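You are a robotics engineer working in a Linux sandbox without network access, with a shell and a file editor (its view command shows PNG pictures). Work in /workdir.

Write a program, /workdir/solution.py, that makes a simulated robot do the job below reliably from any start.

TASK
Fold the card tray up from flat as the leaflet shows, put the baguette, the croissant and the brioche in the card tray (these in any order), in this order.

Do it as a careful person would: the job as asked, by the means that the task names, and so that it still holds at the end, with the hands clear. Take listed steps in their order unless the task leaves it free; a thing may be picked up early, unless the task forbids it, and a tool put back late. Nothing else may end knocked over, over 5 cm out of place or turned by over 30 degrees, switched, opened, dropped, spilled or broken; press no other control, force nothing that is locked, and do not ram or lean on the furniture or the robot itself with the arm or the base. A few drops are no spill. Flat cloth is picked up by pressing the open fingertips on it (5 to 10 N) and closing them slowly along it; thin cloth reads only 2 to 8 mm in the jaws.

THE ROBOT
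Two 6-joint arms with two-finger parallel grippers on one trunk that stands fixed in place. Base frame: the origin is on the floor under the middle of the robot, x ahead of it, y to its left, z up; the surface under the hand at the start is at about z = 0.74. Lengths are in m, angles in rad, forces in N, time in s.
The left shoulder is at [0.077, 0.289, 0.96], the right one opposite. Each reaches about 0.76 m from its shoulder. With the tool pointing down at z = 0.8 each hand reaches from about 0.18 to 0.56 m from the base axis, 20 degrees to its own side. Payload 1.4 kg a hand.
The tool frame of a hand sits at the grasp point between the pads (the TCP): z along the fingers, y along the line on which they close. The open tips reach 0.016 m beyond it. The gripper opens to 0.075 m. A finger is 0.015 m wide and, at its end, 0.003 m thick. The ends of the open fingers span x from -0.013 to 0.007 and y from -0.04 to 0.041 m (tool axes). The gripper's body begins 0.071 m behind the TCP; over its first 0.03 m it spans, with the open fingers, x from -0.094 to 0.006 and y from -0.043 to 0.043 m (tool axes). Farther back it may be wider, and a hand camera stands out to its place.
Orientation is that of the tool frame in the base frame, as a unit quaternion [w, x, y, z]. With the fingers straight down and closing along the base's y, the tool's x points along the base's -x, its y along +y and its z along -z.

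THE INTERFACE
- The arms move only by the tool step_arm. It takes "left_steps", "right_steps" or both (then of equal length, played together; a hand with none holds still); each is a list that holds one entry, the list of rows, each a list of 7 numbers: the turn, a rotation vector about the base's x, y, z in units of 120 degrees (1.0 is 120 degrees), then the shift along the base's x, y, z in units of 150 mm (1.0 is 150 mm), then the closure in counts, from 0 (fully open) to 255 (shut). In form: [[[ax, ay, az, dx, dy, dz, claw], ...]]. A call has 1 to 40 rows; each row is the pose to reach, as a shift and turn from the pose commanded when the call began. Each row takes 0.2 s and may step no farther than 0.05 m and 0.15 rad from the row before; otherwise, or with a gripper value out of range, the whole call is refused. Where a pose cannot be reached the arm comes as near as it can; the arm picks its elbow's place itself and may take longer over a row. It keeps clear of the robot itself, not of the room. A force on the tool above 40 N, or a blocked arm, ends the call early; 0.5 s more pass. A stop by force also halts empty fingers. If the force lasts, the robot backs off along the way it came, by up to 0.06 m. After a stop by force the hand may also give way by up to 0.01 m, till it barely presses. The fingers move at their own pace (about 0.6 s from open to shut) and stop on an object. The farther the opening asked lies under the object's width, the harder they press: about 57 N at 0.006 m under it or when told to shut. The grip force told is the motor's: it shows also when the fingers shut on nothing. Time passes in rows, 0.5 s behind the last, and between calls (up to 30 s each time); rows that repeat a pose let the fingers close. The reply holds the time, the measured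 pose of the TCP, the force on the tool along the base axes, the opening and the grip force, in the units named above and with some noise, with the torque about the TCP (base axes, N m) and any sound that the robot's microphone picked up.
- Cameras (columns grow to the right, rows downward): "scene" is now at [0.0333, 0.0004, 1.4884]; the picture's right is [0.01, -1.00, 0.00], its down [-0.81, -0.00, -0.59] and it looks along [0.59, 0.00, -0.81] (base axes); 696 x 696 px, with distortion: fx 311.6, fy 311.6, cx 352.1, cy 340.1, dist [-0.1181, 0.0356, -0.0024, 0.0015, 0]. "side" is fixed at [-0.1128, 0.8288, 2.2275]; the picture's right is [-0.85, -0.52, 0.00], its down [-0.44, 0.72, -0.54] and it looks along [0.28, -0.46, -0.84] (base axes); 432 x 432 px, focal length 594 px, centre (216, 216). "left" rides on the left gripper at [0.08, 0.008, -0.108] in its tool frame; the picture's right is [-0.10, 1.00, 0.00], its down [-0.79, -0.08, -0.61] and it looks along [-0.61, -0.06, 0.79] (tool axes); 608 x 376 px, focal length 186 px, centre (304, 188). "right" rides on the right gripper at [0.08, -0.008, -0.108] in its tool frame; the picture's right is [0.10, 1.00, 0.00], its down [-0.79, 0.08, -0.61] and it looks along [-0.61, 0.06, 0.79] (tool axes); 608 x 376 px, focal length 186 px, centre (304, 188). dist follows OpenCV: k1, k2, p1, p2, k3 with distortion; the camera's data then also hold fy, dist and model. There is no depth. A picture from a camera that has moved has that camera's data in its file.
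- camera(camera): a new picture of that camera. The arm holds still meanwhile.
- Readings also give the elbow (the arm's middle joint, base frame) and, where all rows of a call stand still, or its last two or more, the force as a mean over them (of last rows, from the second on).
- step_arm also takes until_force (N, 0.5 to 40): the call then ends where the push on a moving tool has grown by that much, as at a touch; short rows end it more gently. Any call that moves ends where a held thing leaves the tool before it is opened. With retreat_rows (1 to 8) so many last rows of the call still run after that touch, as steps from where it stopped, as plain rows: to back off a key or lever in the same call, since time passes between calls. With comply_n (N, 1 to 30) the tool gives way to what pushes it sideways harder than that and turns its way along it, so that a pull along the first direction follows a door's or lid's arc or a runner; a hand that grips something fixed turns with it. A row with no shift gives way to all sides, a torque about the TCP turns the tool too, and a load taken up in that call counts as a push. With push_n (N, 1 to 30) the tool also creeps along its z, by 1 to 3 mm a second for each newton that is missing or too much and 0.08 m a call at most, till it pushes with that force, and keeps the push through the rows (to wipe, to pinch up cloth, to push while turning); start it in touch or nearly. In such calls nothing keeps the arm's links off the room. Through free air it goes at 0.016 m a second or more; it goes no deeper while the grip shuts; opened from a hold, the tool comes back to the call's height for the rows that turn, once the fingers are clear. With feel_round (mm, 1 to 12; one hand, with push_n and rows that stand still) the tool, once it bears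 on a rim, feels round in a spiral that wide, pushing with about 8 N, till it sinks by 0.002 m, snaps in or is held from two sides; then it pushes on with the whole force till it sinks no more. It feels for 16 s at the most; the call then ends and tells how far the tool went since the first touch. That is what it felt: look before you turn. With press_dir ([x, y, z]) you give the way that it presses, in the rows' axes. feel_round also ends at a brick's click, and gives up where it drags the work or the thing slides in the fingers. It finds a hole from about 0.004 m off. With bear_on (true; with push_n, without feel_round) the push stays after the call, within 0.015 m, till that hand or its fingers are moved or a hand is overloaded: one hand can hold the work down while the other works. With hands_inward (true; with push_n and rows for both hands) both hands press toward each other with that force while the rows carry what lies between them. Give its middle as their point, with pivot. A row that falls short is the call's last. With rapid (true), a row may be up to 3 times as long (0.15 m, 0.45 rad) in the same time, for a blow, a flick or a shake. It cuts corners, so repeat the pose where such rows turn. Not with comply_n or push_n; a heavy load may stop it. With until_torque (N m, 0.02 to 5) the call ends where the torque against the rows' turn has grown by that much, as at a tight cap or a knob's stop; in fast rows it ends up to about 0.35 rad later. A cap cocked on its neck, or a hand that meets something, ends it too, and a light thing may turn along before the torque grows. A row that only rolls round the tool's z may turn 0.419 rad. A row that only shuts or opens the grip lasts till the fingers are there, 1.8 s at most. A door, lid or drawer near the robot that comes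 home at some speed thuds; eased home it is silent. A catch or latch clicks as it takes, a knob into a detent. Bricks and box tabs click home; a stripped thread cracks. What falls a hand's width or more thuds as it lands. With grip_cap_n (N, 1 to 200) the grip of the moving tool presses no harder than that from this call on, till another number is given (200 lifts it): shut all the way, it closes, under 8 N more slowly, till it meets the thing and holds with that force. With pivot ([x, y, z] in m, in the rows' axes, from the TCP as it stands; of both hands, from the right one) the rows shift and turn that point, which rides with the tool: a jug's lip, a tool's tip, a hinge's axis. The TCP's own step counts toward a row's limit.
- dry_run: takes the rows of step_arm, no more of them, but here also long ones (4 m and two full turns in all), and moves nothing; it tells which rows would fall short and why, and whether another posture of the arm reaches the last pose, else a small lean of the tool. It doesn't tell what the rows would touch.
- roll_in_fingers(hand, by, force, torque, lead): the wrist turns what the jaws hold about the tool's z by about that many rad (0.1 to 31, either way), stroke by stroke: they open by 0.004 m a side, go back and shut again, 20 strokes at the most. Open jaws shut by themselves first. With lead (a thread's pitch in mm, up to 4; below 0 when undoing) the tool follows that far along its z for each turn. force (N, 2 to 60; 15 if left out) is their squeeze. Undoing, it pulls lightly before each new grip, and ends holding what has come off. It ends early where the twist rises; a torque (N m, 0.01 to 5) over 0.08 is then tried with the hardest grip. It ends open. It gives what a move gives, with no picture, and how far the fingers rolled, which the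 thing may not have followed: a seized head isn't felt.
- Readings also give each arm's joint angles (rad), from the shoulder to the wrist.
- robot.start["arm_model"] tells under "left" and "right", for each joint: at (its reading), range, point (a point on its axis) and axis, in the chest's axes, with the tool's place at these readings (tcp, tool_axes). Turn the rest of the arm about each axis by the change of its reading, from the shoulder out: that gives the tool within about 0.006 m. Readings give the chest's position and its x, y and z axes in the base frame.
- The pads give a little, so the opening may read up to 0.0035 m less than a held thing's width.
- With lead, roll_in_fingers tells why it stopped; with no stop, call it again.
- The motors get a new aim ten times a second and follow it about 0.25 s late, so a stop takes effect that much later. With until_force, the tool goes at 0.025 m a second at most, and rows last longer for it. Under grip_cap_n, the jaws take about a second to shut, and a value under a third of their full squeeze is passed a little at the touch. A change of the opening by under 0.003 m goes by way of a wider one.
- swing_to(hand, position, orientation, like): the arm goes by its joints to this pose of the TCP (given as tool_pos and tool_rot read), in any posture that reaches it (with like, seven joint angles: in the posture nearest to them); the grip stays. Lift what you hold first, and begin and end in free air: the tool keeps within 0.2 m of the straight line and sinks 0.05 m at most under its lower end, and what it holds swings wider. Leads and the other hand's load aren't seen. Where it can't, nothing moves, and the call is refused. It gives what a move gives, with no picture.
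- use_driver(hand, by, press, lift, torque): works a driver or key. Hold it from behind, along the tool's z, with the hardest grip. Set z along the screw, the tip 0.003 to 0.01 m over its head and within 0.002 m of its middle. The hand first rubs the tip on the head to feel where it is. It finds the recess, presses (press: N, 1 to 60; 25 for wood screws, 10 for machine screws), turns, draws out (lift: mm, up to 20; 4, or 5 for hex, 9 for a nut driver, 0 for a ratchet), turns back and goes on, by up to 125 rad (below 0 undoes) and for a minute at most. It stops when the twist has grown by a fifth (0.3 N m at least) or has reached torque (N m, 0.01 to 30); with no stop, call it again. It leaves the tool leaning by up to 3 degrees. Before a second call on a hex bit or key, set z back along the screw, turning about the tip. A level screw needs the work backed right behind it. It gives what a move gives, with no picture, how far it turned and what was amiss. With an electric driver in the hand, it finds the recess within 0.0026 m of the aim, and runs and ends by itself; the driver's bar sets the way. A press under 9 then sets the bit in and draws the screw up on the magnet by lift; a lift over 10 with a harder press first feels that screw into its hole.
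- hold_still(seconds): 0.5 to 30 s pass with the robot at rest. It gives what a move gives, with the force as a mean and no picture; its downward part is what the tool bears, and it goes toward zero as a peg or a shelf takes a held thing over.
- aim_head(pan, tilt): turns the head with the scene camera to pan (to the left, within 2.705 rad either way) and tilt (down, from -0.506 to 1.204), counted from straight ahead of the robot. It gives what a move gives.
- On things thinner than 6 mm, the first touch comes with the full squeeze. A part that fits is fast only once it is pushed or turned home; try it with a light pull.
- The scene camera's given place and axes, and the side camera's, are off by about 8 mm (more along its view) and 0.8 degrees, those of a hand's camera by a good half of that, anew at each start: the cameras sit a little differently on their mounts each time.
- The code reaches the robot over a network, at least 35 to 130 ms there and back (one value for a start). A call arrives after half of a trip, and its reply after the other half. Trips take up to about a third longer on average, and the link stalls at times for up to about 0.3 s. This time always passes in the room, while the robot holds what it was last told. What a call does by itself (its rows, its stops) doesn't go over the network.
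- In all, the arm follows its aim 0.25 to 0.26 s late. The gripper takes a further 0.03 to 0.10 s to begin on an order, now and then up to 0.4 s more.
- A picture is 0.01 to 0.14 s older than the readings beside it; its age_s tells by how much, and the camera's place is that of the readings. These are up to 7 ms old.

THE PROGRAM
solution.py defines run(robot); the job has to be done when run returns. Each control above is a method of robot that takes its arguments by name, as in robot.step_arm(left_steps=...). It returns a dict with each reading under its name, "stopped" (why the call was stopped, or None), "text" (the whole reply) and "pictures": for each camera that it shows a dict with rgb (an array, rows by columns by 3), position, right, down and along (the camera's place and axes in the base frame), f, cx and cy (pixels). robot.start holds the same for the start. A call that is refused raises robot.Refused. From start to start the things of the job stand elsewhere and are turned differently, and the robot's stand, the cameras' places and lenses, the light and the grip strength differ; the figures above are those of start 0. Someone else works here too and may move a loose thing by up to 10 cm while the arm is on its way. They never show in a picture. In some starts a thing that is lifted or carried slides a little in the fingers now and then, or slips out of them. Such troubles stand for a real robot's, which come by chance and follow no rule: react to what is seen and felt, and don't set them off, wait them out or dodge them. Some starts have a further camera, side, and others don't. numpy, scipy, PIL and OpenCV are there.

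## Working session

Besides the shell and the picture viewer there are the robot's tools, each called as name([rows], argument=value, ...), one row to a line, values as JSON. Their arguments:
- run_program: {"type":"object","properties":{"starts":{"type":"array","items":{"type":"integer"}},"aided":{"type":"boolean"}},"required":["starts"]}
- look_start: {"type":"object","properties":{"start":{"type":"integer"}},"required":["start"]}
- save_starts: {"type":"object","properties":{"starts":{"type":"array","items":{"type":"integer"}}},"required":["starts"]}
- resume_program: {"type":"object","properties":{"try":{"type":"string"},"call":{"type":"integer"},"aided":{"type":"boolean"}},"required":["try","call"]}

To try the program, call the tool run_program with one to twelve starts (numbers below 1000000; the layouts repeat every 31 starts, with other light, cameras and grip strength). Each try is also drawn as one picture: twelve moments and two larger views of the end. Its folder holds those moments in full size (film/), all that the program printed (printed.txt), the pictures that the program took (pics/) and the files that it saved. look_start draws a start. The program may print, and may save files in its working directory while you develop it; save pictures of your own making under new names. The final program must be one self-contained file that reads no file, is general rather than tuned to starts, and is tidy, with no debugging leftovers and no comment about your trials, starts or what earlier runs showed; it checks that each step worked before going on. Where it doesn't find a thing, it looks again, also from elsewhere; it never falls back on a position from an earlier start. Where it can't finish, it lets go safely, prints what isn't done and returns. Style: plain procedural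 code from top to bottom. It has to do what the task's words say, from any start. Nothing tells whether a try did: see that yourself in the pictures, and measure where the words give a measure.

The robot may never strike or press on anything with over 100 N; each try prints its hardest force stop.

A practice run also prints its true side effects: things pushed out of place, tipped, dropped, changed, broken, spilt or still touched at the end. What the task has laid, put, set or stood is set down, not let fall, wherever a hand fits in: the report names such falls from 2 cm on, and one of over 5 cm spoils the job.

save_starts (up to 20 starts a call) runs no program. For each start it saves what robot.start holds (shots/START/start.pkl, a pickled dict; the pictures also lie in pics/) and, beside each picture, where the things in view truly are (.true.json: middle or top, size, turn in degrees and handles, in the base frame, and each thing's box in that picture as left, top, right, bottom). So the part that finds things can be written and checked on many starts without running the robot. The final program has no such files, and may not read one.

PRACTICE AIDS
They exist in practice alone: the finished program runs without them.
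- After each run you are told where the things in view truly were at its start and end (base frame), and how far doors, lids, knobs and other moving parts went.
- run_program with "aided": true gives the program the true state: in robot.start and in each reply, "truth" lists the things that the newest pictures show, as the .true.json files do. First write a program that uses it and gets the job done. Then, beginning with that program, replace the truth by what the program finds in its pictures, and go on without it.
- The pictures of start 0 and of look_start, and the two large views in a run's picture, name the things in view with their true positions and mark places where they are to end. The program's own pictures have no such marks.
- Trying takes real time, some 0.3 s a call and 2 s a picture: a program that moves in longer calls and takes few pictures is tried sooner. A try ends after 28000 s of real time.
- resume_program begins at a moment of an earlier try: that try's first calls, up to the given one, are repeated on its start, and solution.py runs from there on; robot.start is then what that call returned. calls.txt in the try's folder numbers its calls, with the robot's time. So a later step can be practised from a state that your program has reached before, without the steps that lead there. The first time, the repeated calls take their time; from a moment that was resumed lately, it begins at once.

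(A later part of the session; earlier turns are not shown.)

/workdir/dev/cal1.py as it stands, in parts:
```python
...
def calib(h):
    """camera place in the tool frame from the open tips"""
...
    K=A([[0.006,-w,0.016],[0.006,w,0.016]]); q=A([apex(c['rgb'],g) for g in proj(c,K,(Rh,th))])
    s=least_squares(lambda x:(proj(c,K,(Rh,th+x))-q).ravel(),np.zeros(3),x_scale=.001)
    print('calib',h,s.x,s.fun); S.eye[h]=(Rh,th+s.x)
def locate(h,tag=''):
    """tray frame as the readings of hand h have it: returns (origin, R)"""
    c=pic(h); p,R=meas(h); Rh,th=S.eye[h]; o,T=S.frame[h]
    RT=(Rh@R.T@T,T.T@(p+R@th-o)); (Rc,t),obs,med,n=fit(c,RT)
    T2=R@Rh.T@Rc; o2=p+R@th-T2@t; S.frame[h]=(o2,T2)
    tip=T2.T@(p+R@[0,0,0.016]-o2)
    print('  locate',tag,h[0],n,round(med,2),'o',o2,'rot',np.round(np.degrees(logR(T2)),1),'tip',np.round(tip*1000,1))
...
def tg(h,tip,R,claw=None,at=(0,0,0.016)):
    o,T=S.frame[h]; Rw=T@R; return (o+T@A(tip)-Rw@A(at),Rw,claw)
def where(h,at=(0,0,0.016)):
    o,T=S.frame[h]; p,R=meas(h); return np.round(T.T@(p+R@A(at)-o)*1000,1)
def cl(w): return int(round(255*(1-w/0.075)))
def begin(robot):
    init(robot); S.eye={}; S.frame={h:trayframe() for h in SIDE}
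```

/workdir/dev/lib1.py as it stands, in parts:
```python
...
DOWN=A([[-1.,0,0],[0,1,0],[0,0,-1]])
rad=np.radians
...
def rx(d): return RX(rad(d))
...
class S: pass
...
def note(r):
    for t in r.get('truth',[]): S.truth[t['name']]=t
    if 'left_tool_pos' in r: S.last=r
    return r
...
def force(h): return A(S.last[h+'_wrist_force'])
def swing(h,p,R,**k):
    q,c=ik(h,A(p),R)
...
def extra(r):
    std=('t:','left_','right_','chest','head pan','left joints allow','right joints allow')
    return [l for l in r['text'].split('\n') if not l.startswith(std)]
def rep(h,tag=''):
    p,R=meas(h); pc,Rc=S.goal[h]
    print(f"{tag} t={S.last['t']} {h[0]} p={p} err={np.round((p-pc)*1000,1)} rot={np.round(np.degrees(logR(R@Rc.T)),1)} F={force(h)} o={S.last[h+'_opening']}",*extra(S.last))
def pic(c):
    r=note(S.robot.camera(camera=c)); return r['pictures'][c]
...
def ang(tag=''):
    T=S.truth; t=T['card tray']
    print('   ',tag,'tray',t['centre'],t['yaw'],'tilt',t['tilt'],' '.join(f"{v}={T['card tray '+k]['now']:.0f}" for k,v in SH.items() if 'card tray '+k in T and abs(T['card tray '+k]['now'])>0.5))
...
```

```bash
cd /workdir; ls; ls dev runs; cat dev/akin.py dev/lib1.py
```

```text
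__pycache__
dev
last.sh
mk.sh
pics
runs
shots
solution.py
start0
v
dev:
akin.py
cal1.py
e1.py
e2.py
e3.py
e4.py
e5.py
e6.py
fitk.py
fits.pkl
kin.py
lib0.py
lib1.py
mont.py
t1.py
t2.py
vis0.py
vis1.py

runs:
003_start0
004_start1
005_start1
005_start20
006_start1
007_start1
008_start1
009_start1
010_start1
011_start5
import numpy as np
from scipy.spatial.transform import Rotation as Rot
A=np.array
SIDE={'left':1,'right':-1}
UPPER,FORE,FORE_OFF,WRIST=0.264,0.245,0.0603,0.0739
TCP_OFF=A([0.044,0,0.1662])
LOW=A([-2.583,-1.535,0.035,-1.535,0.035,-2.059]); HIGH=A([3.019,2.059,3.054,1.535,3.106,2.059])
def RX(a): c,s=np.cos(a),np.sin(a); return A([[1,0,0],[0,c,-s],[0,s,c]])
def RY(a): c,s=np.cos(a),np.sin(a); return A([[c,0,s],[0,1,0],[-s,0,c]])
def RZ(a): c,s=np.cos(a),np.sin(a); return A([[c,-s,0],[s,c,0],[0,0,1]])
def fk(h,q,chain=False):
    s=SIDE[h]; R=RZ(-s*q[0]); pts=[A([0.06,s*0.3,0.9595])+R@[0.02,0,0]]
    R=R@RY(q[1]); pts.append(pts[-1]+R@[0,0,UPPER])
    R=R@RY(q[2]); pts.append(pts[-1]+R@[-FORE_OFF,0,FORE])
    R=R@RY(q[3]); pts.append(pts[-1]+R@[0,0,WRIST])
    R=R@RX(-s*(q[4]-np.pi/2))@RZ(-s*q[5]); p=pts[-1]+R@TCP_OFF
    return (p,R,pts) if chain else (p,R)
def ik(h,p,R):
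    s=SIDE[h]; w=p-R@TCP_OFF-[0.06,s*0.3,0.9595]
    az=np.arctan2(w[1],w[0]); L=RZ(-az)@R
    pitch=np.arctan2(L[0,2],L[2,2])%(2*np.pi); yaw=-np.arcsin(np.clip(L[1,2],-1,1))
    K=RX(-yaw)@RY(-pitch)@L; roll=np.arctan2(K[1,0],K[0,0])
    r=np.hypot(w[0],w[1])-0.02-WRIST*np.sin(pitch); z=w[2]-WRIST*np.cos(pitch)
    L2=np.hypot(FORE,FORE_OFF); c=(r*r+z*z-UPPER**2-L2**2)/(2*UPPER*L2)
    bend=np.arccos(np.clip(c,-1,1)); q2=np.arctan2(r,z)-np.arctan2(L2*np.sin(bend),UPPER+L2*np.cos(bend))
    q3=bend+np.arctan2(FORE_OFF,FORE)
    return A([-s*az,q2,q3,pitch-q2-q3,np.pi/2-s*yaw,-s*roll]),c
def jac(h,q):
    p,R=fk(h,q); J=np.zeros((6,6))
    for i in range(6):
        d=np.zeros(6); d[i]=1e-5; p2,R2=fk(h,q+d); J[:3,i]=(p2-p)/1e-5; D=R2@R.T; J[3:,i]=A([D[2,1],D[0,2],D[1,0]])/1e-5
    return J
import pickle, cv2
np.set_printoptions(precision=4,suppress=True,linewidth=200)
def q2R(q): return Rot.from_quat([q[1],q[2],q[3],q[0]]).as_matrix()
def R2q(R):
    q=Rot.from_matrix(R).as_quat(); return [float(q[3]),float(q[0]),float(q[1]),float(q[2])]
def logR(R): return Rot.from_matrix(R).as_rotvec()
def expR(v): return Rot.from_rotvec(v).as_matrix()
DOWN=A([[-1.,0,0],[0,1,0],[0,0,-1]])
rad=np.radians
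def rz(d): return RZ(rad(d))
def rx(d): return RX(rad(d))
def ry(d): return RY(rad(d))
PLAY=A([7,19,16,17,14,13])*1e-3
class S: pass
def init(robot):
    S.robot=robot; S.last=robot.start; S.cmd={}; S.claw={}; S.goal={}; S.truth={}; S.push={}
    for h in ('left','right'):
        S.cmd[h]=meas(h); S.goal[h]=meas(h); S.claw[h]=int(np.clip(round(255*(1-S.last[h+'_opening']/0.075)),0,255))
    note(robot.start)
def note(r):
    for t in r.get('truth',[]): S.truth[t['name']]=t
    if 'left_tool_pos' in r: S.last=r
    return r
def meas(h): return A(S.last[h+'_tool_pos']),q2R(S.last[h+'_tool_rot'])
def force(h): return A(S.last[h+'_wrist_force'])
def swing(h,p,R,**k):
    q,c=ik(h,A(p),R)
    r=note(S.robot.swing_to(hand=h,position=[float(x) for x in p],orientation=R2q(R),like=[float(x) for x in np.insert(q,2,0)],**k)); S.cmd[h]=S.goal[h]=(A(p,float),R); S.push[h]=0; return r
def sample(h,pts,step,rstep):
    p,R=S.goal[h]; c=S.claw[h]; out=[]
    for pt in pts:
        q=p if pt[0] is None else A(pt[0],float); Q=R if len(pt)<2 or pt[1] is None else pt[1]
        c2=c if len(pt)<3 or pt[2] is None else pt[2]
        rv=logR(Q@R.T)
        n=max(1,int(np.ceil(np.linalg.norm(q-p)/step-1e-6)),int(np.ceil(np.linalg.norm(rv)/rstep-1e-6)))
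        for i in range(1,n+1): out.append((p+(q-p)*i/n,expR(rv*i/n)@R,c2))
        p,R,c=q,Q,c2
    return out
STIFF=A([80,80,80,15,12,10.])
def compensate(h,rows,gain,F):
    q=ik(h,*meas(h))[0]; qc=ik(h,*S.cmd[h])[0]-S.push.get(h,0); out=[]; d=PLAY*gain
    for p,R,c in rows:
        qd,cc=ik(h,p,R)
        if abs(cc)>1 or (qd<LOW).any() or (qd>HIGH).any(): print('  !! out of reach',h,p,qd,cc)
        up=qd>q+3e-4; dn=qd<q-3e-4
        qc=np.where(up,qd+d,np.where(dn,qd-d,np.clip(qc,qd-d,qd+d))); q=np.where(up|dn,qd,q)
        J=jac(h,qd); S.push[h]=(J[:3].T@F+J[3:].T@np.cross(R@[0,0,0.016],F))/STIFF
        out.append(fk(h,qc+S.push[h])+(c,))
    return out
def go(h,pts,step=0.02,rstep=0.08,gain=0.9,F=(0,0,0),**k):
    rows=sample(h,pts,step,rstep); S.goal[h]=rows[-1][:2]
    rows=compensate(h,rows,gain,S.frame[h][1]@A(F,float)); fine=[]; p,R=S.cmd[h]
    for q,Q,c in rows:
        rv=logR(Q@R.T); n=int(max(np.linalg.norm(q-p)/0.048,np.linalg.norm(rv)/0.145))+1
        fine+=[(p+(q-p)*i/n,expR(rv*i/n)@R,c) for i in range(1,n+1)]; p,R=q,Q
    rows=fine
    while rows:
        part,rows=rows[:40],rows[40:]
        p0,R0=S.cmd[h]
        enc=[[float(x) for x in list(logR(R@R0.T)/rad(120))+list((p-p0)/0.15)]+[int(c)] for p,R,c in part]
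        r=note(S.robot.step_arm(**{h+'_steps':[enc]},**k))
        S.cmd[h]=part[-1][:2]; S.claw[h]=part[-1][2]
        if r['stopped']:
            S.cmd[h]=S.goal[h]=meas(h); print('  STOP',r['stopped']); break
    return r
def extra(r):
    std=('t:','left_','right_','chest','head pan','left joints allow','right joints allow')
    return [l for l in r['text'].split('\n') if not l.startswith(std)]
def rep(h,tag=''):
    p,R=meas(h); pc,Rc=S.goal[h]
    print(f"{tag} t={S.last['t']} {h[0]} p={p} err={np.round((p-pc)*1000,1)} rot={np.round(np.degrees(logR(R@Rc.T)),1)} F={force(h)} o={S.last[h+'_opening']}",*extra(S.last))
def pic(c):
    r=note(S.robot.camera(camera=c)); return r['pictures'][c]
SH={'front wall':'F','back wall':'B','right front ear':'RFe','right back ear':'RBe','left front ear':'LFe','left back ear':'LBe','right outer wall':'Ro','right wall top':'Rt','right inner wall':'Ri','left outer wall':'Lo','left wall top':'Lt','left inner wall':'Li'}
def ang(tag=''):
    T=S.truth; t=T['card tray']
    print('   ',tag,'tray',t['centre'],t['yaw'],'tilt',t['tilt'],' '.join(f"{v}={T['card tray '+k]['now']:.0f}" for k,v in SH.items() if 'card tray '+k in T and abs(T['card tray '+k]['now'])>0.5))
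def trayframe():
    t=S.truth['card tray']; y=(t['yaw']+180)%180-90
    return A(t['centre']),rz(y)
```

```bash
cd /workdir; cat dev/vis0.py dev/vis1.py dev/cal1.py dev/e6.py dev/mont.py
```

```text
import numpy as np,cv2
A=np.array
def camRT(c):
    R=A([c['right'],c['down'],c['along']],float); U,_,V=np.linalg.svd(R); return U@V,A(c['position'],float)
def proj(c,P,RT=None):
    R,t=RT or camRT(c); X=(A(P)-t)@R.T; x=X[...,0]/X[...,2]; y=X[...,1]/X[...,2]
    if 'dist' in c:
        k1,k2,p1,p2,k3=c['dist']; r2=x*x+y*y; g=1+r2*(k1+r2*(k2+r2*k3))
        x,y=x*g+2*p1*x*y+p2*(r2+2*x*x),y*g+p1*(r2+2*y*y)+2*p2*x*y
    return np.stack([c['cx']+c['f']*x,c['cy']+c.get('fy',c['f'])*y],-1)
from scipy.optimize import least_squares
from scipy.spatial.transform import Rotation as Rot
from scipy.ndimage import map_coordinates
# tray frame: x = short axis (v), y = long axis (u), z up, origin in the middle of the base's mid-plane
G=dict(wall=0.1327,ear0=0.1311,ear1=0.1271,earu1=0.1681,earv2=0.1152,earu=0.1933,flap=0.2026,flapv=0.0839)
def edges(g):
    E=[]
    for a in (1,-1):
        E.append(((a*g['wall'],-0.106),(a*g['wall'],0.106),(a,0)))
        for b in (1,-1):
            E.append(((a*g['ear0'],b*0.112),(a*g['ear1'],b*g['earu1']),(a,0)))
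            E.append(((a*g['ear1'],b*g['earu1']),(a*g['earv2'],b*g['earu']),(a,b*.3)))
            E.append(((a*g['earv2'],b*g['earu']),(a*0.095,b*g['earu']),(0,b)))
            E.append(((a*g['flapv'],b*0.192),(a*g['flapv'],b*g['flap']),(a,0)))
            E.append(((a*g['flapv'],b*g['flap']),(a*0.068,b*g['flap']),(0,b)))
        E.append(((-0.026,a*g['flap']),(0.026,a*g['flap']),(0,a)))
    return E
def samples(g,counts=None):
    P=[];N=[];D=[]
    for k,(a,b,n) in enumerate(edges(g)):
        a0,b0,_=edges(G)[k]; m=max(2,int(np.linalg.norm(A(a0)-b0)/0.005)); a=A(a);b=A(b)
        d=(b-a)/np.linalg.norm(b-a); nn=A([-d[1],d[0]]); nn*=np.sign(nn@n)
        for t in (np.arange(m)+.5)/m: P.append([*(a+(b-a)*t),0.001]); N.append([*nn,0]); D.append([*d,0])
    return A(P),A(N),A(D)
def cardness(rgb):
    f=rgb.astype(np.float32); return f[...,2]-0.45*f[...,0]
def find_edges(c,img,P,N,D,RT,rng):
    p=proj(c,P,RT); d=proj(c,P+D*0.002,RT)-p; d/=np.linalg.norm(d,axis=1,keepdims=True); n=np.c_[-d[:,1],d[:,0]]
    n*=np.sign(np.sum(n*(proj(c,P+N*0.002,RT)-p),1))[:,None]
    s=np.arange(-rng-2,rng+2.01,0.5); X=p[:,None]+s[None,:,None]*n[:,None]
    v=sum(map_coordinates(img,[X[...,1]+k*d[:,1:],X[...,0]+k*d[:,:1]],order=1,cval=np.nan) for k in(-1,0,1))/3
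    R=c['rgb'][...,0].astype(np.float32)-c['rgb'][...,2]
    w=map_coordinates(R,[X[...,1],X[...,0]],order=1,cval=np.nan)
    g=v[:,:-4]-v[:,4:]; g=np.where(np.roll(w,-3,1)[:,4:]>20,g,0); g=np.nan_to_num(g); k=np.clip(g.argmax(1),1,g.shape[1]-2); i=np.arange(len(k))
    a,b,cc=g[i,k-1],g[i,k],g[i,k+1]; off=s[k+2]+0.25*np.clip((a-cc)/np.minimum(a-2*b+cc,-1e-6),-2,2)
    z=((P-RT[1])@RT[0].T)[:,2]
    ok=(b>15)&(z>0.03)
    return p+off[:,None]*n,n,ok
def fit(c,RT,g=G,ranges=(22,14,8,4,2.5)):
    img=cardness(c['rgb']); P,N,D=samples(g); R,t=RT
    for rng in ranges:
        q,n,ok=find_edges(c,img,P,N,D,(R,t),rng)
        def f(x): return np.r_[np.sum((proj(c,P[ok],(R@Rot.from_rotvec(x[:3]).as_matrix(),t+x[3:]))-q[ok])*n[ok],1),x[:3]*3,x[3:]*30]
        s=least_squares(f,np.zeros(6),loss='cauchy',f_scale=max(rng/6,.5),x_scale=[.01]*3+[.002]*3)
        R=R@Rot.from_rotvec(s.x[:3]).as_matrix(); t=t+s.x[3:]
    r=s.fun[:-6]
    return (R,t),(q,n,ok),np.median(abs(r)),(abs(r)<1).sum()
def apex(rgb,guess):
    x0,y0=int(guess[0])-25,int(guess[1])-25
    g=cv2.resize(rgb[y0:y0+55,x0:x0+50].max(2).astype(np.float32),None,fx=6,fy=6,interpolation=cv2.INTER_CUBIC)
    thr=(np.percentile(g[-40:],10)+np.percentile(g[:90],50))/2
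    n,lab=cv2.connectedComponents((g<thr).astype(np.uint8)); k=np.bincount(lab[-3][lab[-3]>0]).argmax()
    ys,xs=np.nonzero(lab==k); top=ys.min(); m=ys<top+9
    return A([x0+(xs[m].mean()+.5)/6-.5,y0+(top+.5)/6-.5])
def calib(h):
    """camera place in the tool frame from the open tips"""
    c=pic(h); p,R=meas(h); Rc,t=camRT(c); Rh=Rc@R; th=R.T@(t-p); w=S.last[h+'_opening']/2+0.002
    K=A([[0.006,-w,0.016],[0.006,w,0.016]]); q=A([apex(c['rgb'],g) for g in proj(c,K,(Rh,th))])
    s=least_squares(lambda x:(proj(c,K,(Rh,th+x))-q).ravel(),np.zeros(3),x_scale=.001)
    print('calib',h,s.x,s.fun); S.eye[h]=(Rh,th+s.x)
def locate(h,tag=''):
    """tray frame as the readings of hand h have it: returns (origin, R)"""
    c=pic(h); p,R=meas(h); Rh,th=S.eye[h]; o,T=S.frame[h]
    RT=(Rh@R.T@T,T.T@(p+R@th-o)); (Rc,t),obs,med,n=fit(c,RT)
    T2=R@Rh.T@Rc; o2=p+R@th-T2@t; S.frame[h]=(o2,T2)
    tip=T2.T@(p+R@[0,0,0.016]-o2)
    print('  locate',tag,h[0],n,round(med,2),'o',o2,'rot',np.round(np.degrees(logR(T2)),1),'tip',np.round(tip*1000,1))
def W(h,v,u,z): o,T=S.frame[h]; return o+T@[v,u,z]
def tg(h,tip,R,claw=None,at=(0,0,0.016)):
    o,T=S.frame[h]; Rw=T@R; return (o+T@A(tip)-Rw@A(at),Rw,claw)
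def where(h,at=(0,0,0.016)):
    o,T=S.frame[h]; p,R=meas(h); return np.round(T.T@(p+R@A(at)-o)*1000,1)
def cl(w): return int(round(255*(1-w/0.075)))
def begin(robot):
    init(robot); S.eye={}; S.frame={h:trayframe() for h in SIDE}
def now(n): return S.truth['card tray '+n]['now']
def run(robot):
    begin(robot); h='left'
    swing('right',[0.25,-0.4,0.95],DOWN)
    swing(h,*tg(h,[-0.03,0,0.12],DOWN)[:2]); go(h,[(None,None,0)]*2); calib(h); locate(h)
    go(h,[tg(h,[0,0,0.01],DOWN,0)]); go(h,[tg(h,[0,0,0.0],DOWN)],F=(0,0,-3),step=0.005)
    go(h,[tg(h,[-0.055,0,0.0],DOWN)],F=(-1,0,-3),step=0.005); rep(h); ang()
    go(h,[tg(h,[-0.07,0,0.12],DOWN)]); 
    o,T=S.frame[h]; S.frame[h]=(o+T@[-0.045,0,0],T); locate(h); ang()
    R=ry(-40)@rz(180)@DOWN; R=ry(-38)@rz(-90)@DOWN; at=(0,0,0.016)
    go(h,[tg(h,[-0.17,0.06,0.08],R,255,at)]); 
    go(h,[tg(h,[-0.15,0.06,-0.015],R,255,at)]); rep(h)
    def st(tag): print(tag,where(h,at),force(h),S.truth['card tray']['centre'],S.truth['card tray']['tilt'],now('front wall'),now('left front ear'))
    go(h,[tg(h,[-0.122,0.06,-0.015],R,255,at)],step=0.005); pic('scene'); st('under')
    for v,z in [(-.122,-.005),(-.122,0.005),(-.122,.015),(-.118,.025),(-.11,0.03),(-.1,0.033),(-0.12,0.02),(-0.15,0.02)]:
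        go(h,[tg(h,[v,0.06,z],R,255,at)],step=0.003); st((v,z))
    pic('scene'); ang('end')
import sys,glob,cv2,numpy as np
# usage: mont.py run cam first count x0 y0 w h scale cols
run=sys.argv[1]; run=sorted(glob.glob('/workdir/runs/*'))[-1] if run=='-' else glob.glob(f'/workdir/runs/{run}*')[0]
cam=sys.argv[2]; a,n,x0,y0,w,h=map(int,sys.argv[3:9]); sc=float(sys.argv[9]); cols=int(sys.argv[10])
fs=sorted(glob.glob(f'{run}/pics/*_{cam}.png'),key=lambda f:int(f.split('/')[-1].split('_')[0]))[a:]; fs=fs[:n]; ims=[]
for f in fs:
    im=cv2.resize(cv2.imread(f)[y0:y0+h,x0:x0+w],None,fx=sc,fy=sc,interpolation=cv2.INTER_CUBIC); cv2.putText(im,f.split('/')[-1][:-4],(3,14),0,.5,(0,0,255),1); ims.append(im)
while len(ims)%cols: ims.append(ims[0]*0)
cv2.imwrite('/workdir/v/a.png',np.vstack([np.hstack(ims[i:i+cols]) for i in range(0,len(ims),cols)]))
```

View /workdir/start0/pics/000_scene.png

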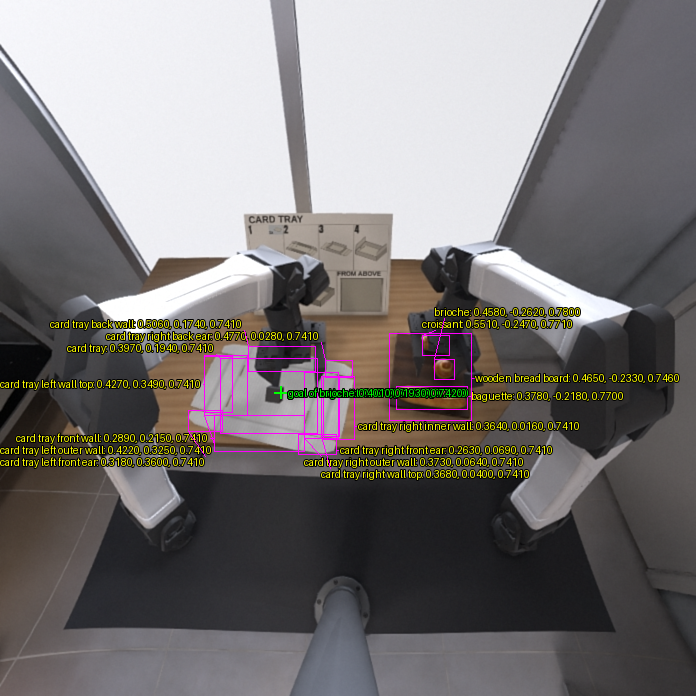

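```bash
cd /workdir; cat dev/e4.py; cat mk.sh; cat runs/009_start1/printed.txt | tail -30; python3 -c "
import json
d=json.load(open('shots/1/pics/'+[f for f in __import__('os').listdir('shots/1/pics') if 'scene.true' in f][0]))
for t in (d if isinstance(d,list) else d['things']):
    if 'left' in t['name'] or t['name']=='card tray' or 'front wall' in t['name']: print(t)
"
```

```text
def run(robot):
    begin(robot); h='left'
    swing('right',[0.25,-0.4,0.95],DOWN)
    swing(h,*tg(h,[-0.03,0,0.12],DOWN)[:2]); go(h,[(None,None,0)]*2); calib(h); locate(h)
    R=rz(-90)@DOWN     # tool y = +v
    w=0.064; vin=-0.1327-0.004+w
    go(h,[tg(h,[vin-w/2,-0.04,0.1],R,cl(w)),tg(h,[vin-w/2,-0.04,0.02],ry(-5)@R,cl(w))]); locate(h)
    go(h,[tg(h,[vin-w/2,-0.04,0.008],ry(-5)@R)],step=0.005)
    go(h,[tg(h,[vin-w/2,-0.04,-0.008],ry(-5)@R)],step=0.005);  locate(h)
    def fing(tag):
        w=S.last[h+'_opening']; print(tag,'in',where(h,(0,w/2,.016)),'out',where(h,(0,-w/2,.016)),'F',force(h),'g',S.last[h+'_gripper_force'],*extra(S.last),'F=',S.truth['card tray front wall']['now'],S.truth['card tray']['centre'])
    fing('down')
    for w,a in [(0.060,-5),(0.056,-3),(0.052,-1),(0.048,2),(0.044,5),(0.04,8),(0.035,12),(0.03,12),(0.02,12),(0.01,6),(0,0)]:
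        go(h,[tg(h,[vin,-0.04,-0.008],ry(a)@R,cl(w),at=(0,w/2,0.016))],step=0.005); pic(h); fing((w,a))
    pic('scene'); ang('end')
#!/bin/sh
cd /workdir; cat "$@" > solution.py; python3 -m py_compile solution.py
calib left [-0.002   0.0003  0.0008] [-0.043  -0.4937  0.0416  0.4775]
  locate  l 142 0.05 o [0.4104 0.0982 0.7404] rot [0.3 1.1 7.8] tip [-28.9   0.7 121.1]
 t=12.2 r p=[0.4104 0.0218 0.7577] err=[-5.8 -3.   1.7] rot=[-0.8  0.6  0.3] F=[-1.1 -1.2 12.1] o=0.0
  locate  l 58 0.05 o [0.4201 0.0999 0.7357] rot [0.6 1.6 8.1] tip [-15.5 215.2  20.5]
hover [  0.9 207.6   3.3] [-4.4 -0.4  1.7] [0.413, 0.098, 0.741] 0.0 -0.0 -0.0
  locate  l 56 0.06 o [0.4212 0.098  0.7353] rot [0.8 1.5 7.9] tip [ -3.  215.6  -1.1]
down [ -3.  209.6  -1.1] [0.9 2.8 5. ] [0.413, 0.098, 0.741] 0.0 -0.0 -0.0
push [ -3.  202.1   0. ] [-3.5  3.3  1.3] [0.413, 0.097, 0.741] 0.0 -0.0 0.0
2 [ -1.9 202.4   0.8] [-0.4  1.7 -3.2] [0.413, 0.097, 0.741] 0.0 -0.0 0.0
4 [ -2.4 189.5   6.4] [-0.3  0.5 -3.1] [0.414, 0.097, 0.741] 0.0 -0.0 0.0
7 [ -2.2 189.4  10.9] [-0.2  0.3 -2.9] [0.414, 0.097, 0.741] 0.0 -0.0 0.0
10 [ -3.  189.4  14.7] [ 0.4 -0.2 -2.5] [0.414, 0.097, 0.741] 0.0 -0.0 0.0
15 [ -1.3 189.5  24.2] [-0.4 -0.1 -2.7] [0.414, 0.097, 0.741] 0.0 -0.0 0.0
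20 [ -2.3 186.9  30.5] [ 1.   0.6 -3.4] [0.414, 0.097, 0.741] 0.0 -0.0 0.0
30 [ -3.3 180.1  43.4] [-0.9  0.9 -3.2] [0.414, 0.097, 0.741] 0.0 -0.0 0.0
45 [ -3.5 167.6  62.1] [ 0.1  1.5 -3.5] [0.414, 0.098, 0.741] 0.0 -0.0 0.0
    end tray [0.414, 0.098, 0.741] -84.0 tilt 0 
{'name': 'card tray', 'centre': [0.413, 0.098, 0.741], 'size': [0.221, 0.177, 0.002], 'yaw': -84.0, 'tilt': 0, 'foot_top_z': [0.74, 0.742], 'box': [233, 362, 348, 446]}
{'name': 'card tray front wall', 'centre': [0.303, 0.086, 0.741], 'moves': 'turns', 'axis': [-0.1, 0.99, 0.0], 'pivot': [0.325, 0.088, 0.741], 'now': 0.0, 'shut_open': [90.0, 0.0], 'box': [235, 427, 350, 468]}
{'name': 'card tray left front ear', 'centre': [0.289, 0.233, 0.741], 'handles': [[0.29, 0.27, 0.741]], 'moves': 'turns', 'axis': [0.99, 0.1, 0.0], 'pivot': [0.292, 0.194, 0.741], 'now': 0.0, 'shut_open': [90.0, 0.0], 'box': [192, 444, 237, 468]}
{'name': 'card tray left outer wall', 'centre': [0.4, 0.23, 0.741], 'moves': 'turns', 'axis': [0.99, 0.1, 0.0], 'pivot': [0.402, 0.208, 0.741], 'now': 0.0, 'shut_open': [90.0, 0.0], 'box': [210, 366, 235, 449]}
{'name': 'card tray left wall top', 'centre': [0.397, 0.254, 0.741], 'moves': 'turns', 'axis': [0.99, 0.1, 0.0], 'pivot': [0.397, 0.251, 0.741], 'now': 0.0, 'shut_open': [90.0, 0.0], 'box': [209, 370, 215, 447]}
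{'name': 'card tray left inner wall', 'centre': [0.394, 0.278, 0.741], 'handles': [[0.393, 0.291, 0.741]], 'moves': 'turns', 'axis': [0.99, 0.1, 0.0], 'pivot': [0.397, 0.256, 0.741], 'now': 0.0, 'shut_open': [90.0, 0.0], 'box': [186, 370, 213, 449]}
```

```bash
cd /workdir; cat > dev/e7.py <<'EOF'
def now(n): return S.truth['card tray '+n]['now']
def run(robot):
    begin(robot); h='left'
    swing('right',[0.25,-0.4,0.95],DOWN)
    swing(h,*tg(h,[-0.03,0,0.12],DOWN)[:2]); go(h,[(None,None,0)]*2); calib(h); locate(h)
    go(h,[tg(h,[0,0.2,0.1],DOWN)])
    r='right'; swing(r,*tg(r,[0,-0.07,0.08],DOWN)[:2]); go(r,[tg(r,[0,-0.07,0.01],DOWN,255)]); go(r,[tg(r,[0,-0.07,0.0],DOWN,255)],F=(0,0,-12),step=0.005); rep(r)
    w=0.04; at=(0.001,w/2,0.016); E=0.2026
    def st(tag): print(' ',tag,where(h,at),force(h),S.truth['card tray']['centre'][:2],now('left outer wall'),now('left wall top'),now('left inner wall'),*extra(S.last))
    for th,push in [(30,4),(15,4),(45,4),(30,8)]:
        R=rx(-th)@DOWN; zz=0.002*np.sin(rad(th))-0.001
        go(h,[tg(h,[0,E+0.015,0.05],R,cl(w),at),tg(h,[0,E+0.015,0.02],R,cl(w),at)]); locate(h)
        go(h,[tg(h,[0,E+0.008,0.006],R,None,at)],step=0.005)
        go(h,[tg(h,[0,E+0.008,zz],R,None,at)],step=0.005,F=(0,0,-2.5)); st(f'TH {th} down')
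        go(h,[tg(h,[0,E,zz],R,None,at)],step=0.005,F=(0,-push,-1.5)); st('push'); pic(h)
        for z,fz in [(0,0),(0.002,0.5),(0.005,1),(0.01,1),(0.02,1)]:
            go(h,[tg(h,[0,0.1108+np.sqrt(0.0918**2-z*z),zz+z],R,None,at)],step=0.005,F=(0,-push,fz)); st(z)
        pic(h)
        if now('left outer wall')+now('left inner wall')>3:
            for a in (25,45,70,90):
                go(h,[tg(h,[0,0.1108+0.08*np.cos(rad(a)),0.08*np.sin(rad(a))],R,None,at)],step=0.01); st(a)
            pic(h)
            go(h,[tg(h,[0,0.22,0.1],R,None,at)],step=0.01); st('off'); break
        go(h,[tg(h,[0,E+0.015,0.05],R,cl(w),at)])
    pic('scene'); ang('end')
EOF
./mk.sh dev/akin.py dev/lib1.py dev/vis0.py dev/vis1.py dev/cal1.py dev/e7.py
```

```text
(no output)
```

run_program(starts=[1], aided=true)

```text
start 1: the program ran to its end; ended at 63 s after 67 calls; force stops 0; side effects: card tray is still touched; picture: runs/012_start1/film.png
truly, at the start (base frame, m): card tray middle [0.413, 0.098, 0.741], turned -84.0 degrees; baguette middle [0.496, -0.276, 0.77], turned -59.0 degrees; card tray inside top [0.417, 0.098, 0.742], turned -84.0 degrees; croissant middle [0.587, -0.426, 0.771], turned -59.0 degrees; brioche middle [0.515, -0.365, 0.78], turned -59.0 degrees; card tray front wall middle [0.303, 0.086, 0.741], turned to 0.0 degrees (shut 90.0, open 0.0); card tray right front ear middle [0.32, -0.061, 0.741], turned to 0.0 degrees (shut 90.0, open 0.0); card tray right outer wall middle [0.427, -0.035, 0.741], turned to 0.0 degrees (shut 90.0, open 0.0); card tray right wall top middle [0.43, -0.059, 0.741], turned to 0.0 degrees (shut 90.0, open 0.0); card tray right inner wall middle [0.432, -0.083, 0.741], turned to 0.0 degrees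 (shut 90.0, open 0.0); card tray left front ear middle [0.289, 0.233, 0.741], turned to 0.0 degrees (shut 90.0, open 0.0); card tray left outer wall middle [0.4, 0.23, 0.741], turned to 0.0 degrees (shut 90.0, open 0.0); card tray left wall top middle [0.397, 0.254, 0.741], turned to 0.0 degrees (shut 90.0, open 0.0); card tray back wall middle [0.523, 0.109, 0.741], turned to 0.0 degrees (shut 90.0, open 0.0); card tray right back ear middle [0.537, -0.038, 0.741], turned to 0.0 degrees (shut 90.0, open 0.0); card tray left inner wall middle [0.394, 0.278, 0.741], turned to 0.0 degrees (shut 90.0, open 0.0)
truly, at the end (base frame, m): card tray middle [0.413, 0.097, 0.741], turned -84.0 degrees; baguette middle [0.496, -0.276, 0.77], turned -59.0 degrees; card tray inside top [0.417, 0.097, 0.742], turned -84.0 degrees; croissant middle [0.587, -0.426, 0.771], turned -59.0 degrees; brioche middle [0.515, -0.365, 0.78], turned -59.0 degrees; card tray right outer wall middle [0.427, -0.036, 0.741], turned to 0.1 degrees (shut 90.0, open 0.0); card tray right wall top middle [0.43, -0.06, 0.741], turned to -0.0 degrees (shut 90.0, open 0.0); card tray right inner wall middle [0.432, -0.084, 0.741], turned to -0.0 degrees (shut 90.0, open 0.0); card tray front wall middle [0.303, 0.085, 0.741], turned to 0.0 degrees (shut 90.0, open 0.0); card tray left inner wall middle [0.395, 0.277, 0.741], turned to 0.2 degrees (shut 90.0, open 0.0); card tray right front ear middle [0.32, -0.062, 0.741], turned to 0.1 degrees (shut 90.0, open 0.0); card tray left wall top middle [0.397, 0.253, 0.741], turned to 0.1 degrees (shut 90.0, open 0.0); card tray back wall middle [0.523, 0.108, 0.741], turned to 0.0 degrees (shut 90.0, open 0.0); card tray right back ear middle [0.537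, -0.039, 0.741], turned to 0.1 degrees (shut 90.0, open 0.0); card tray left outer wall middle [0.4, 0.229, 0.741], turned to 0.0 degrees (shut 90.0, open 0.0); card tray left back ear middle [0.507, 0.255, 0.741], turned to -0.0 degrees (shut 90.0, open 0.0)
truly, parts that move: card tray front wall turns from 90 (shut) to 0 (open) degrees: 0 at the start, 0 to 0.1 on the way, 0 at the end; card tray right front ear turns from 90 (shut) to 0 (open) degrees: 0 at the start, 0 to 0.1 on the way, 0.1 at the end; card tray right outer wall turns from 90 (shut) to 0 (open) degrees: 0 at the start, 0 to 0.1 on the way, 0.1 at the end; card tray right wall top turns from 90 (shut) to 0 (open) degrees: 0 at the start, 0 to 0 on the way, -0 at the end; card tray right inner wall turns from 90 (shut) to 0 (open) degrees: 0 at the start, 0 to 0 on the way, -0 at the end; card tray left front ear turns from 90 (shut) to 0 (open) degrees: 0 at the start, 0 to 0 on the way, -0 at the end; card tray left outer wall turns from 90 (shut) to 0 (open) degrees: 0 at the start, 0 to 4.4 on the way, 0 at the end; card tray left wall top turns from 90 (shut) to 0 (open) degrees: 0 at the start, -0.1 to 7.2 on the way, 0.1 at the end
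.413, 0.098] 0.0 -0.0 -0.0
  0.002 [ -1.4 199.9   2.1] [-4.6  1.   2.1] [0.413, 0.098] 0.0 -0.0 -0.0
  0.005 [ -2.5 195.7   5.9] [ 0.3  1.  -3.3] [0.413, 0.098] 0.0 -0.0 -0.0
  0.01 [ -3.2 190.5  11.3] [-0.5  0.3 -2.5] [0.413, 0.098] 0.0 -0.0 -0.0
  0.02 [ -4.1 190.1  21.4] [-0.1  1.5 -2.7] [0.413, 0.098] 0.0 -0.0 -0.0
  locate  l 97 0.05 o [0.4165 0.0959 0.7379] rot [0.4 2.3 7.7] tip [ -4.2 200.4  22.6]
  TH 15 down [ -1.  211.3   0.2] [1.  1.8 8.7] [0.413, 0.098] 0.0 -0.0 -0.0
  push [  0.7 201.    0.6] [-3.2  3.4  3.8] [0.413, 0.098] 0.0 -0.0 -0.0
  0 [  0.6 201.3   0.5] [2.1 2.9 4.7] [0.413, 0.098] 0.0 -0.0 -0.0
  0.002 [ -1.2 201.6   1.2] [ 5.   2.6 -1.6] [0.413, 0.098] 0.0 -0.0 -0.0
  0.005 [ -2.4 197.5   4.4] [ 0.7  0.9 -3.3] [0.413, 0.098] 0.0 -0.0 -0.0
  0.01 [ -2.2 185.2  11.5] [-0.2  1.  -3. ] [0.413, 0.098] 0.0 -0.0 -0.0
  0.02 [ -0.4 184.   20.6] [ 0.6  0.3 -3.9] [0.413, 0.098] 0.0 -0.0 -0.0
  locate  l 143 0.05 o [0.4147 0.0961 0.7418] rot [-0.3  3.6  7.4] tip [ -3.2 204.7  29.4]
  TH 45 down [  2.6 212.3   1.1] [0.7 2.4 6.8] [0.413, 0.098] 0.0 -0.0 -0.0
  push [  0.6 200.3   1.8] [3.7 4.8 0.9] [0.413, 0.098] -0.0 -0.0 0.0
  0 [ -2.  199.7   3. ] [-4.5 -2.2  2.5] [0.413, 0.098] 0.0 -0.0 0.0
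  0.002 [ -2.1 199.    3.9] [ 3.5  2.4 -1.8] [0.413, 0.098] 0.0 -0.0 0.0
  0.005 [ -4.8 197.    4.3] [ 3.8  2.5 -3.2] [0.413, 0.098] 0.0 -0.0 0.0
  0.01 [ -3.1 192.3  12.9] [ 0.2  1.9 -2.8] [0.413, 0.098] 0.0 -0.0 0.0
  0.02 [ -3.  188.2  25.1] [-1.   1.4 -3.3] [0.413, 0.098] 0.0 -0.0 0.0
  locate  l 142 0.07 o [0.4159 0.0966 0.7395] rot [0.1 3.  7.7] tip [ -2.8 202.6  30.9]
  TH 30 down [ -1.2 212.6   0.5] [-1.9 -0.5  7.2] [0.413, 0.098] 0.0 -0.0 0.0
  push [ -1.3 197.4   2.4] [3.7 9.9 1.9] [0.413, 0.097] 0.0 -0.1 -0.0
  0 [ -1.6 197.7   2.2] [0.7 6.1 5. ] [0.413, 0.097] 0.0 -0.1 -0.0
  0.002 [ -1.1 197.8   2.7] [-1.6  4.7 -2.3] [0.413, 0.097] 0.0 -0.1 -0.0
  0.005 [ -1.9 197.8   4.9] [ 0.7  5.  -2.4] [0.413, 0.097] 0.7 0.4 0.3
  0.01 [ -2.6 196.6  10.9] [-2.   7.4 -2.7] [0.413, 0.097] 1.3 3.5 3.4
  0.02 [ -2.9 194.7  21.3] [-1.1  6.  -2.3] [0.413, 0.097] 4.4 7.2 6.9
  25 [ -2.  183.6  31.7] [-0.6  0.2 -2.8] [0.413, 0.097] 0.0 0.1 0.2
  45 [ -1.4 167.5  54.4] [ 0.   1.  -3.5] [0.413, 0.097] 0.0 0.1 0.2
  70 [ -2.2 138.2  73.7] [-0.2  0.3 -3.7] [0.413, 0.097] 0.0 0.1 0.2
  90 [ -0.9 111.8  77.3] [-0.6  1.3 -2. ] [0.413, 0.097] 0.0 0.1 0.2
  off [  0.9 220.3 100.2] [-5.5 -2.8 -0.5] [0.413, 0.097] 0.0 0.1 0.2
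    end tray [0.413, 0.097, 0.741] -84.0 tilt 0
```

```bash
cd /workdir; cat > dev/e8.py <<'EOF'
def now(n): return S.truth['card tray '+n]['now']
def run(robot):
    begin(robot); h='left'
    swing('right',[0.25,-0.4,0.95],DOWN)
    swing(h,*tg(h,[-0.03,0,0.12],DOWN)[:2]); go(h,[(None,None,0)]*2); calib(h); locate(h)
    go(h,[tg(h,[0,0.2,0.1],DOWN)])
    r='right'; swing(r,*tg(r,[0,-0.07,0.08],DOWN)[:2]); go(r,[tg(r,[0,-0.07,0.01],DOWN,255)]); go(r,[tg(r,[0,-0.07,0.0],DOWN,255)],F=(0,0,-12),step=0.005); rep(r)
    w=0.074; at=(0.001,w/2,0.016); E=0.2026
    def st(tag): print(' ',tag,where(h,at),force(h),S.truth['card tray']['centre'][:2],S.truth['card tray']['tilt'],now('left outer wall'),now('left wall top'),now('left inner wall'),*extra(S.last))
    th,push=30,8
    R=rx(-th)@DOWN; zz=0.002*np.sin(rad(th))-0.001
    go(h,[tg(h,[0,E+0.015,0.05],R,cl(w),at),tg(h,[0,E+0.015,0.02],R,cl(w),at)]); locate(h)
    go(h,[tg(h,[0,E+0.008,0.006],R,None,at)],step=0.005)
    go(h,[tg(h,[0,E+0.008,zz],R,None,at)],step=0.005,F=(0,0,-2.5)); st(f'TH {th} down')
    go(h,[tg(h,[0,E,zz],R,None,at)],step=0.005,F=(0,-push,-1.5)); st('push'); pic(h)
    for u,z,f in [(E,0.01,8),(E-0.003,0.02,8),(E-0.008,0.025,8),(E-0.015,0.028,8),(E-0.025,0.028,6),(E-0.035,0.028,4),(E-0.045,0.028,2)]:
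        go(h,[tg(h,[0,u,z],R,None,at)],step=0.005,F=(0,-f,0.5)); st((u,z)); pic(h)
    for u,z in [(E-0.035,0.028),(E-0.025,0.02),(E-0.01,0.02),(E+0.02,0.02)]:
        go(h,[tg(h,[0,u,z],R,None,at)],step=0.005); st((u,z))
    pic(h); note(robot.hold_still(seconds=10)); st('wait')
    pic('scene'); ang('end')
EOF
./mk.sh dev/akin.py dev/lib1.py dev/vis0.py dev/vis1.py dev/cal1.py dev/e8.py
```

```text
(no output)
```

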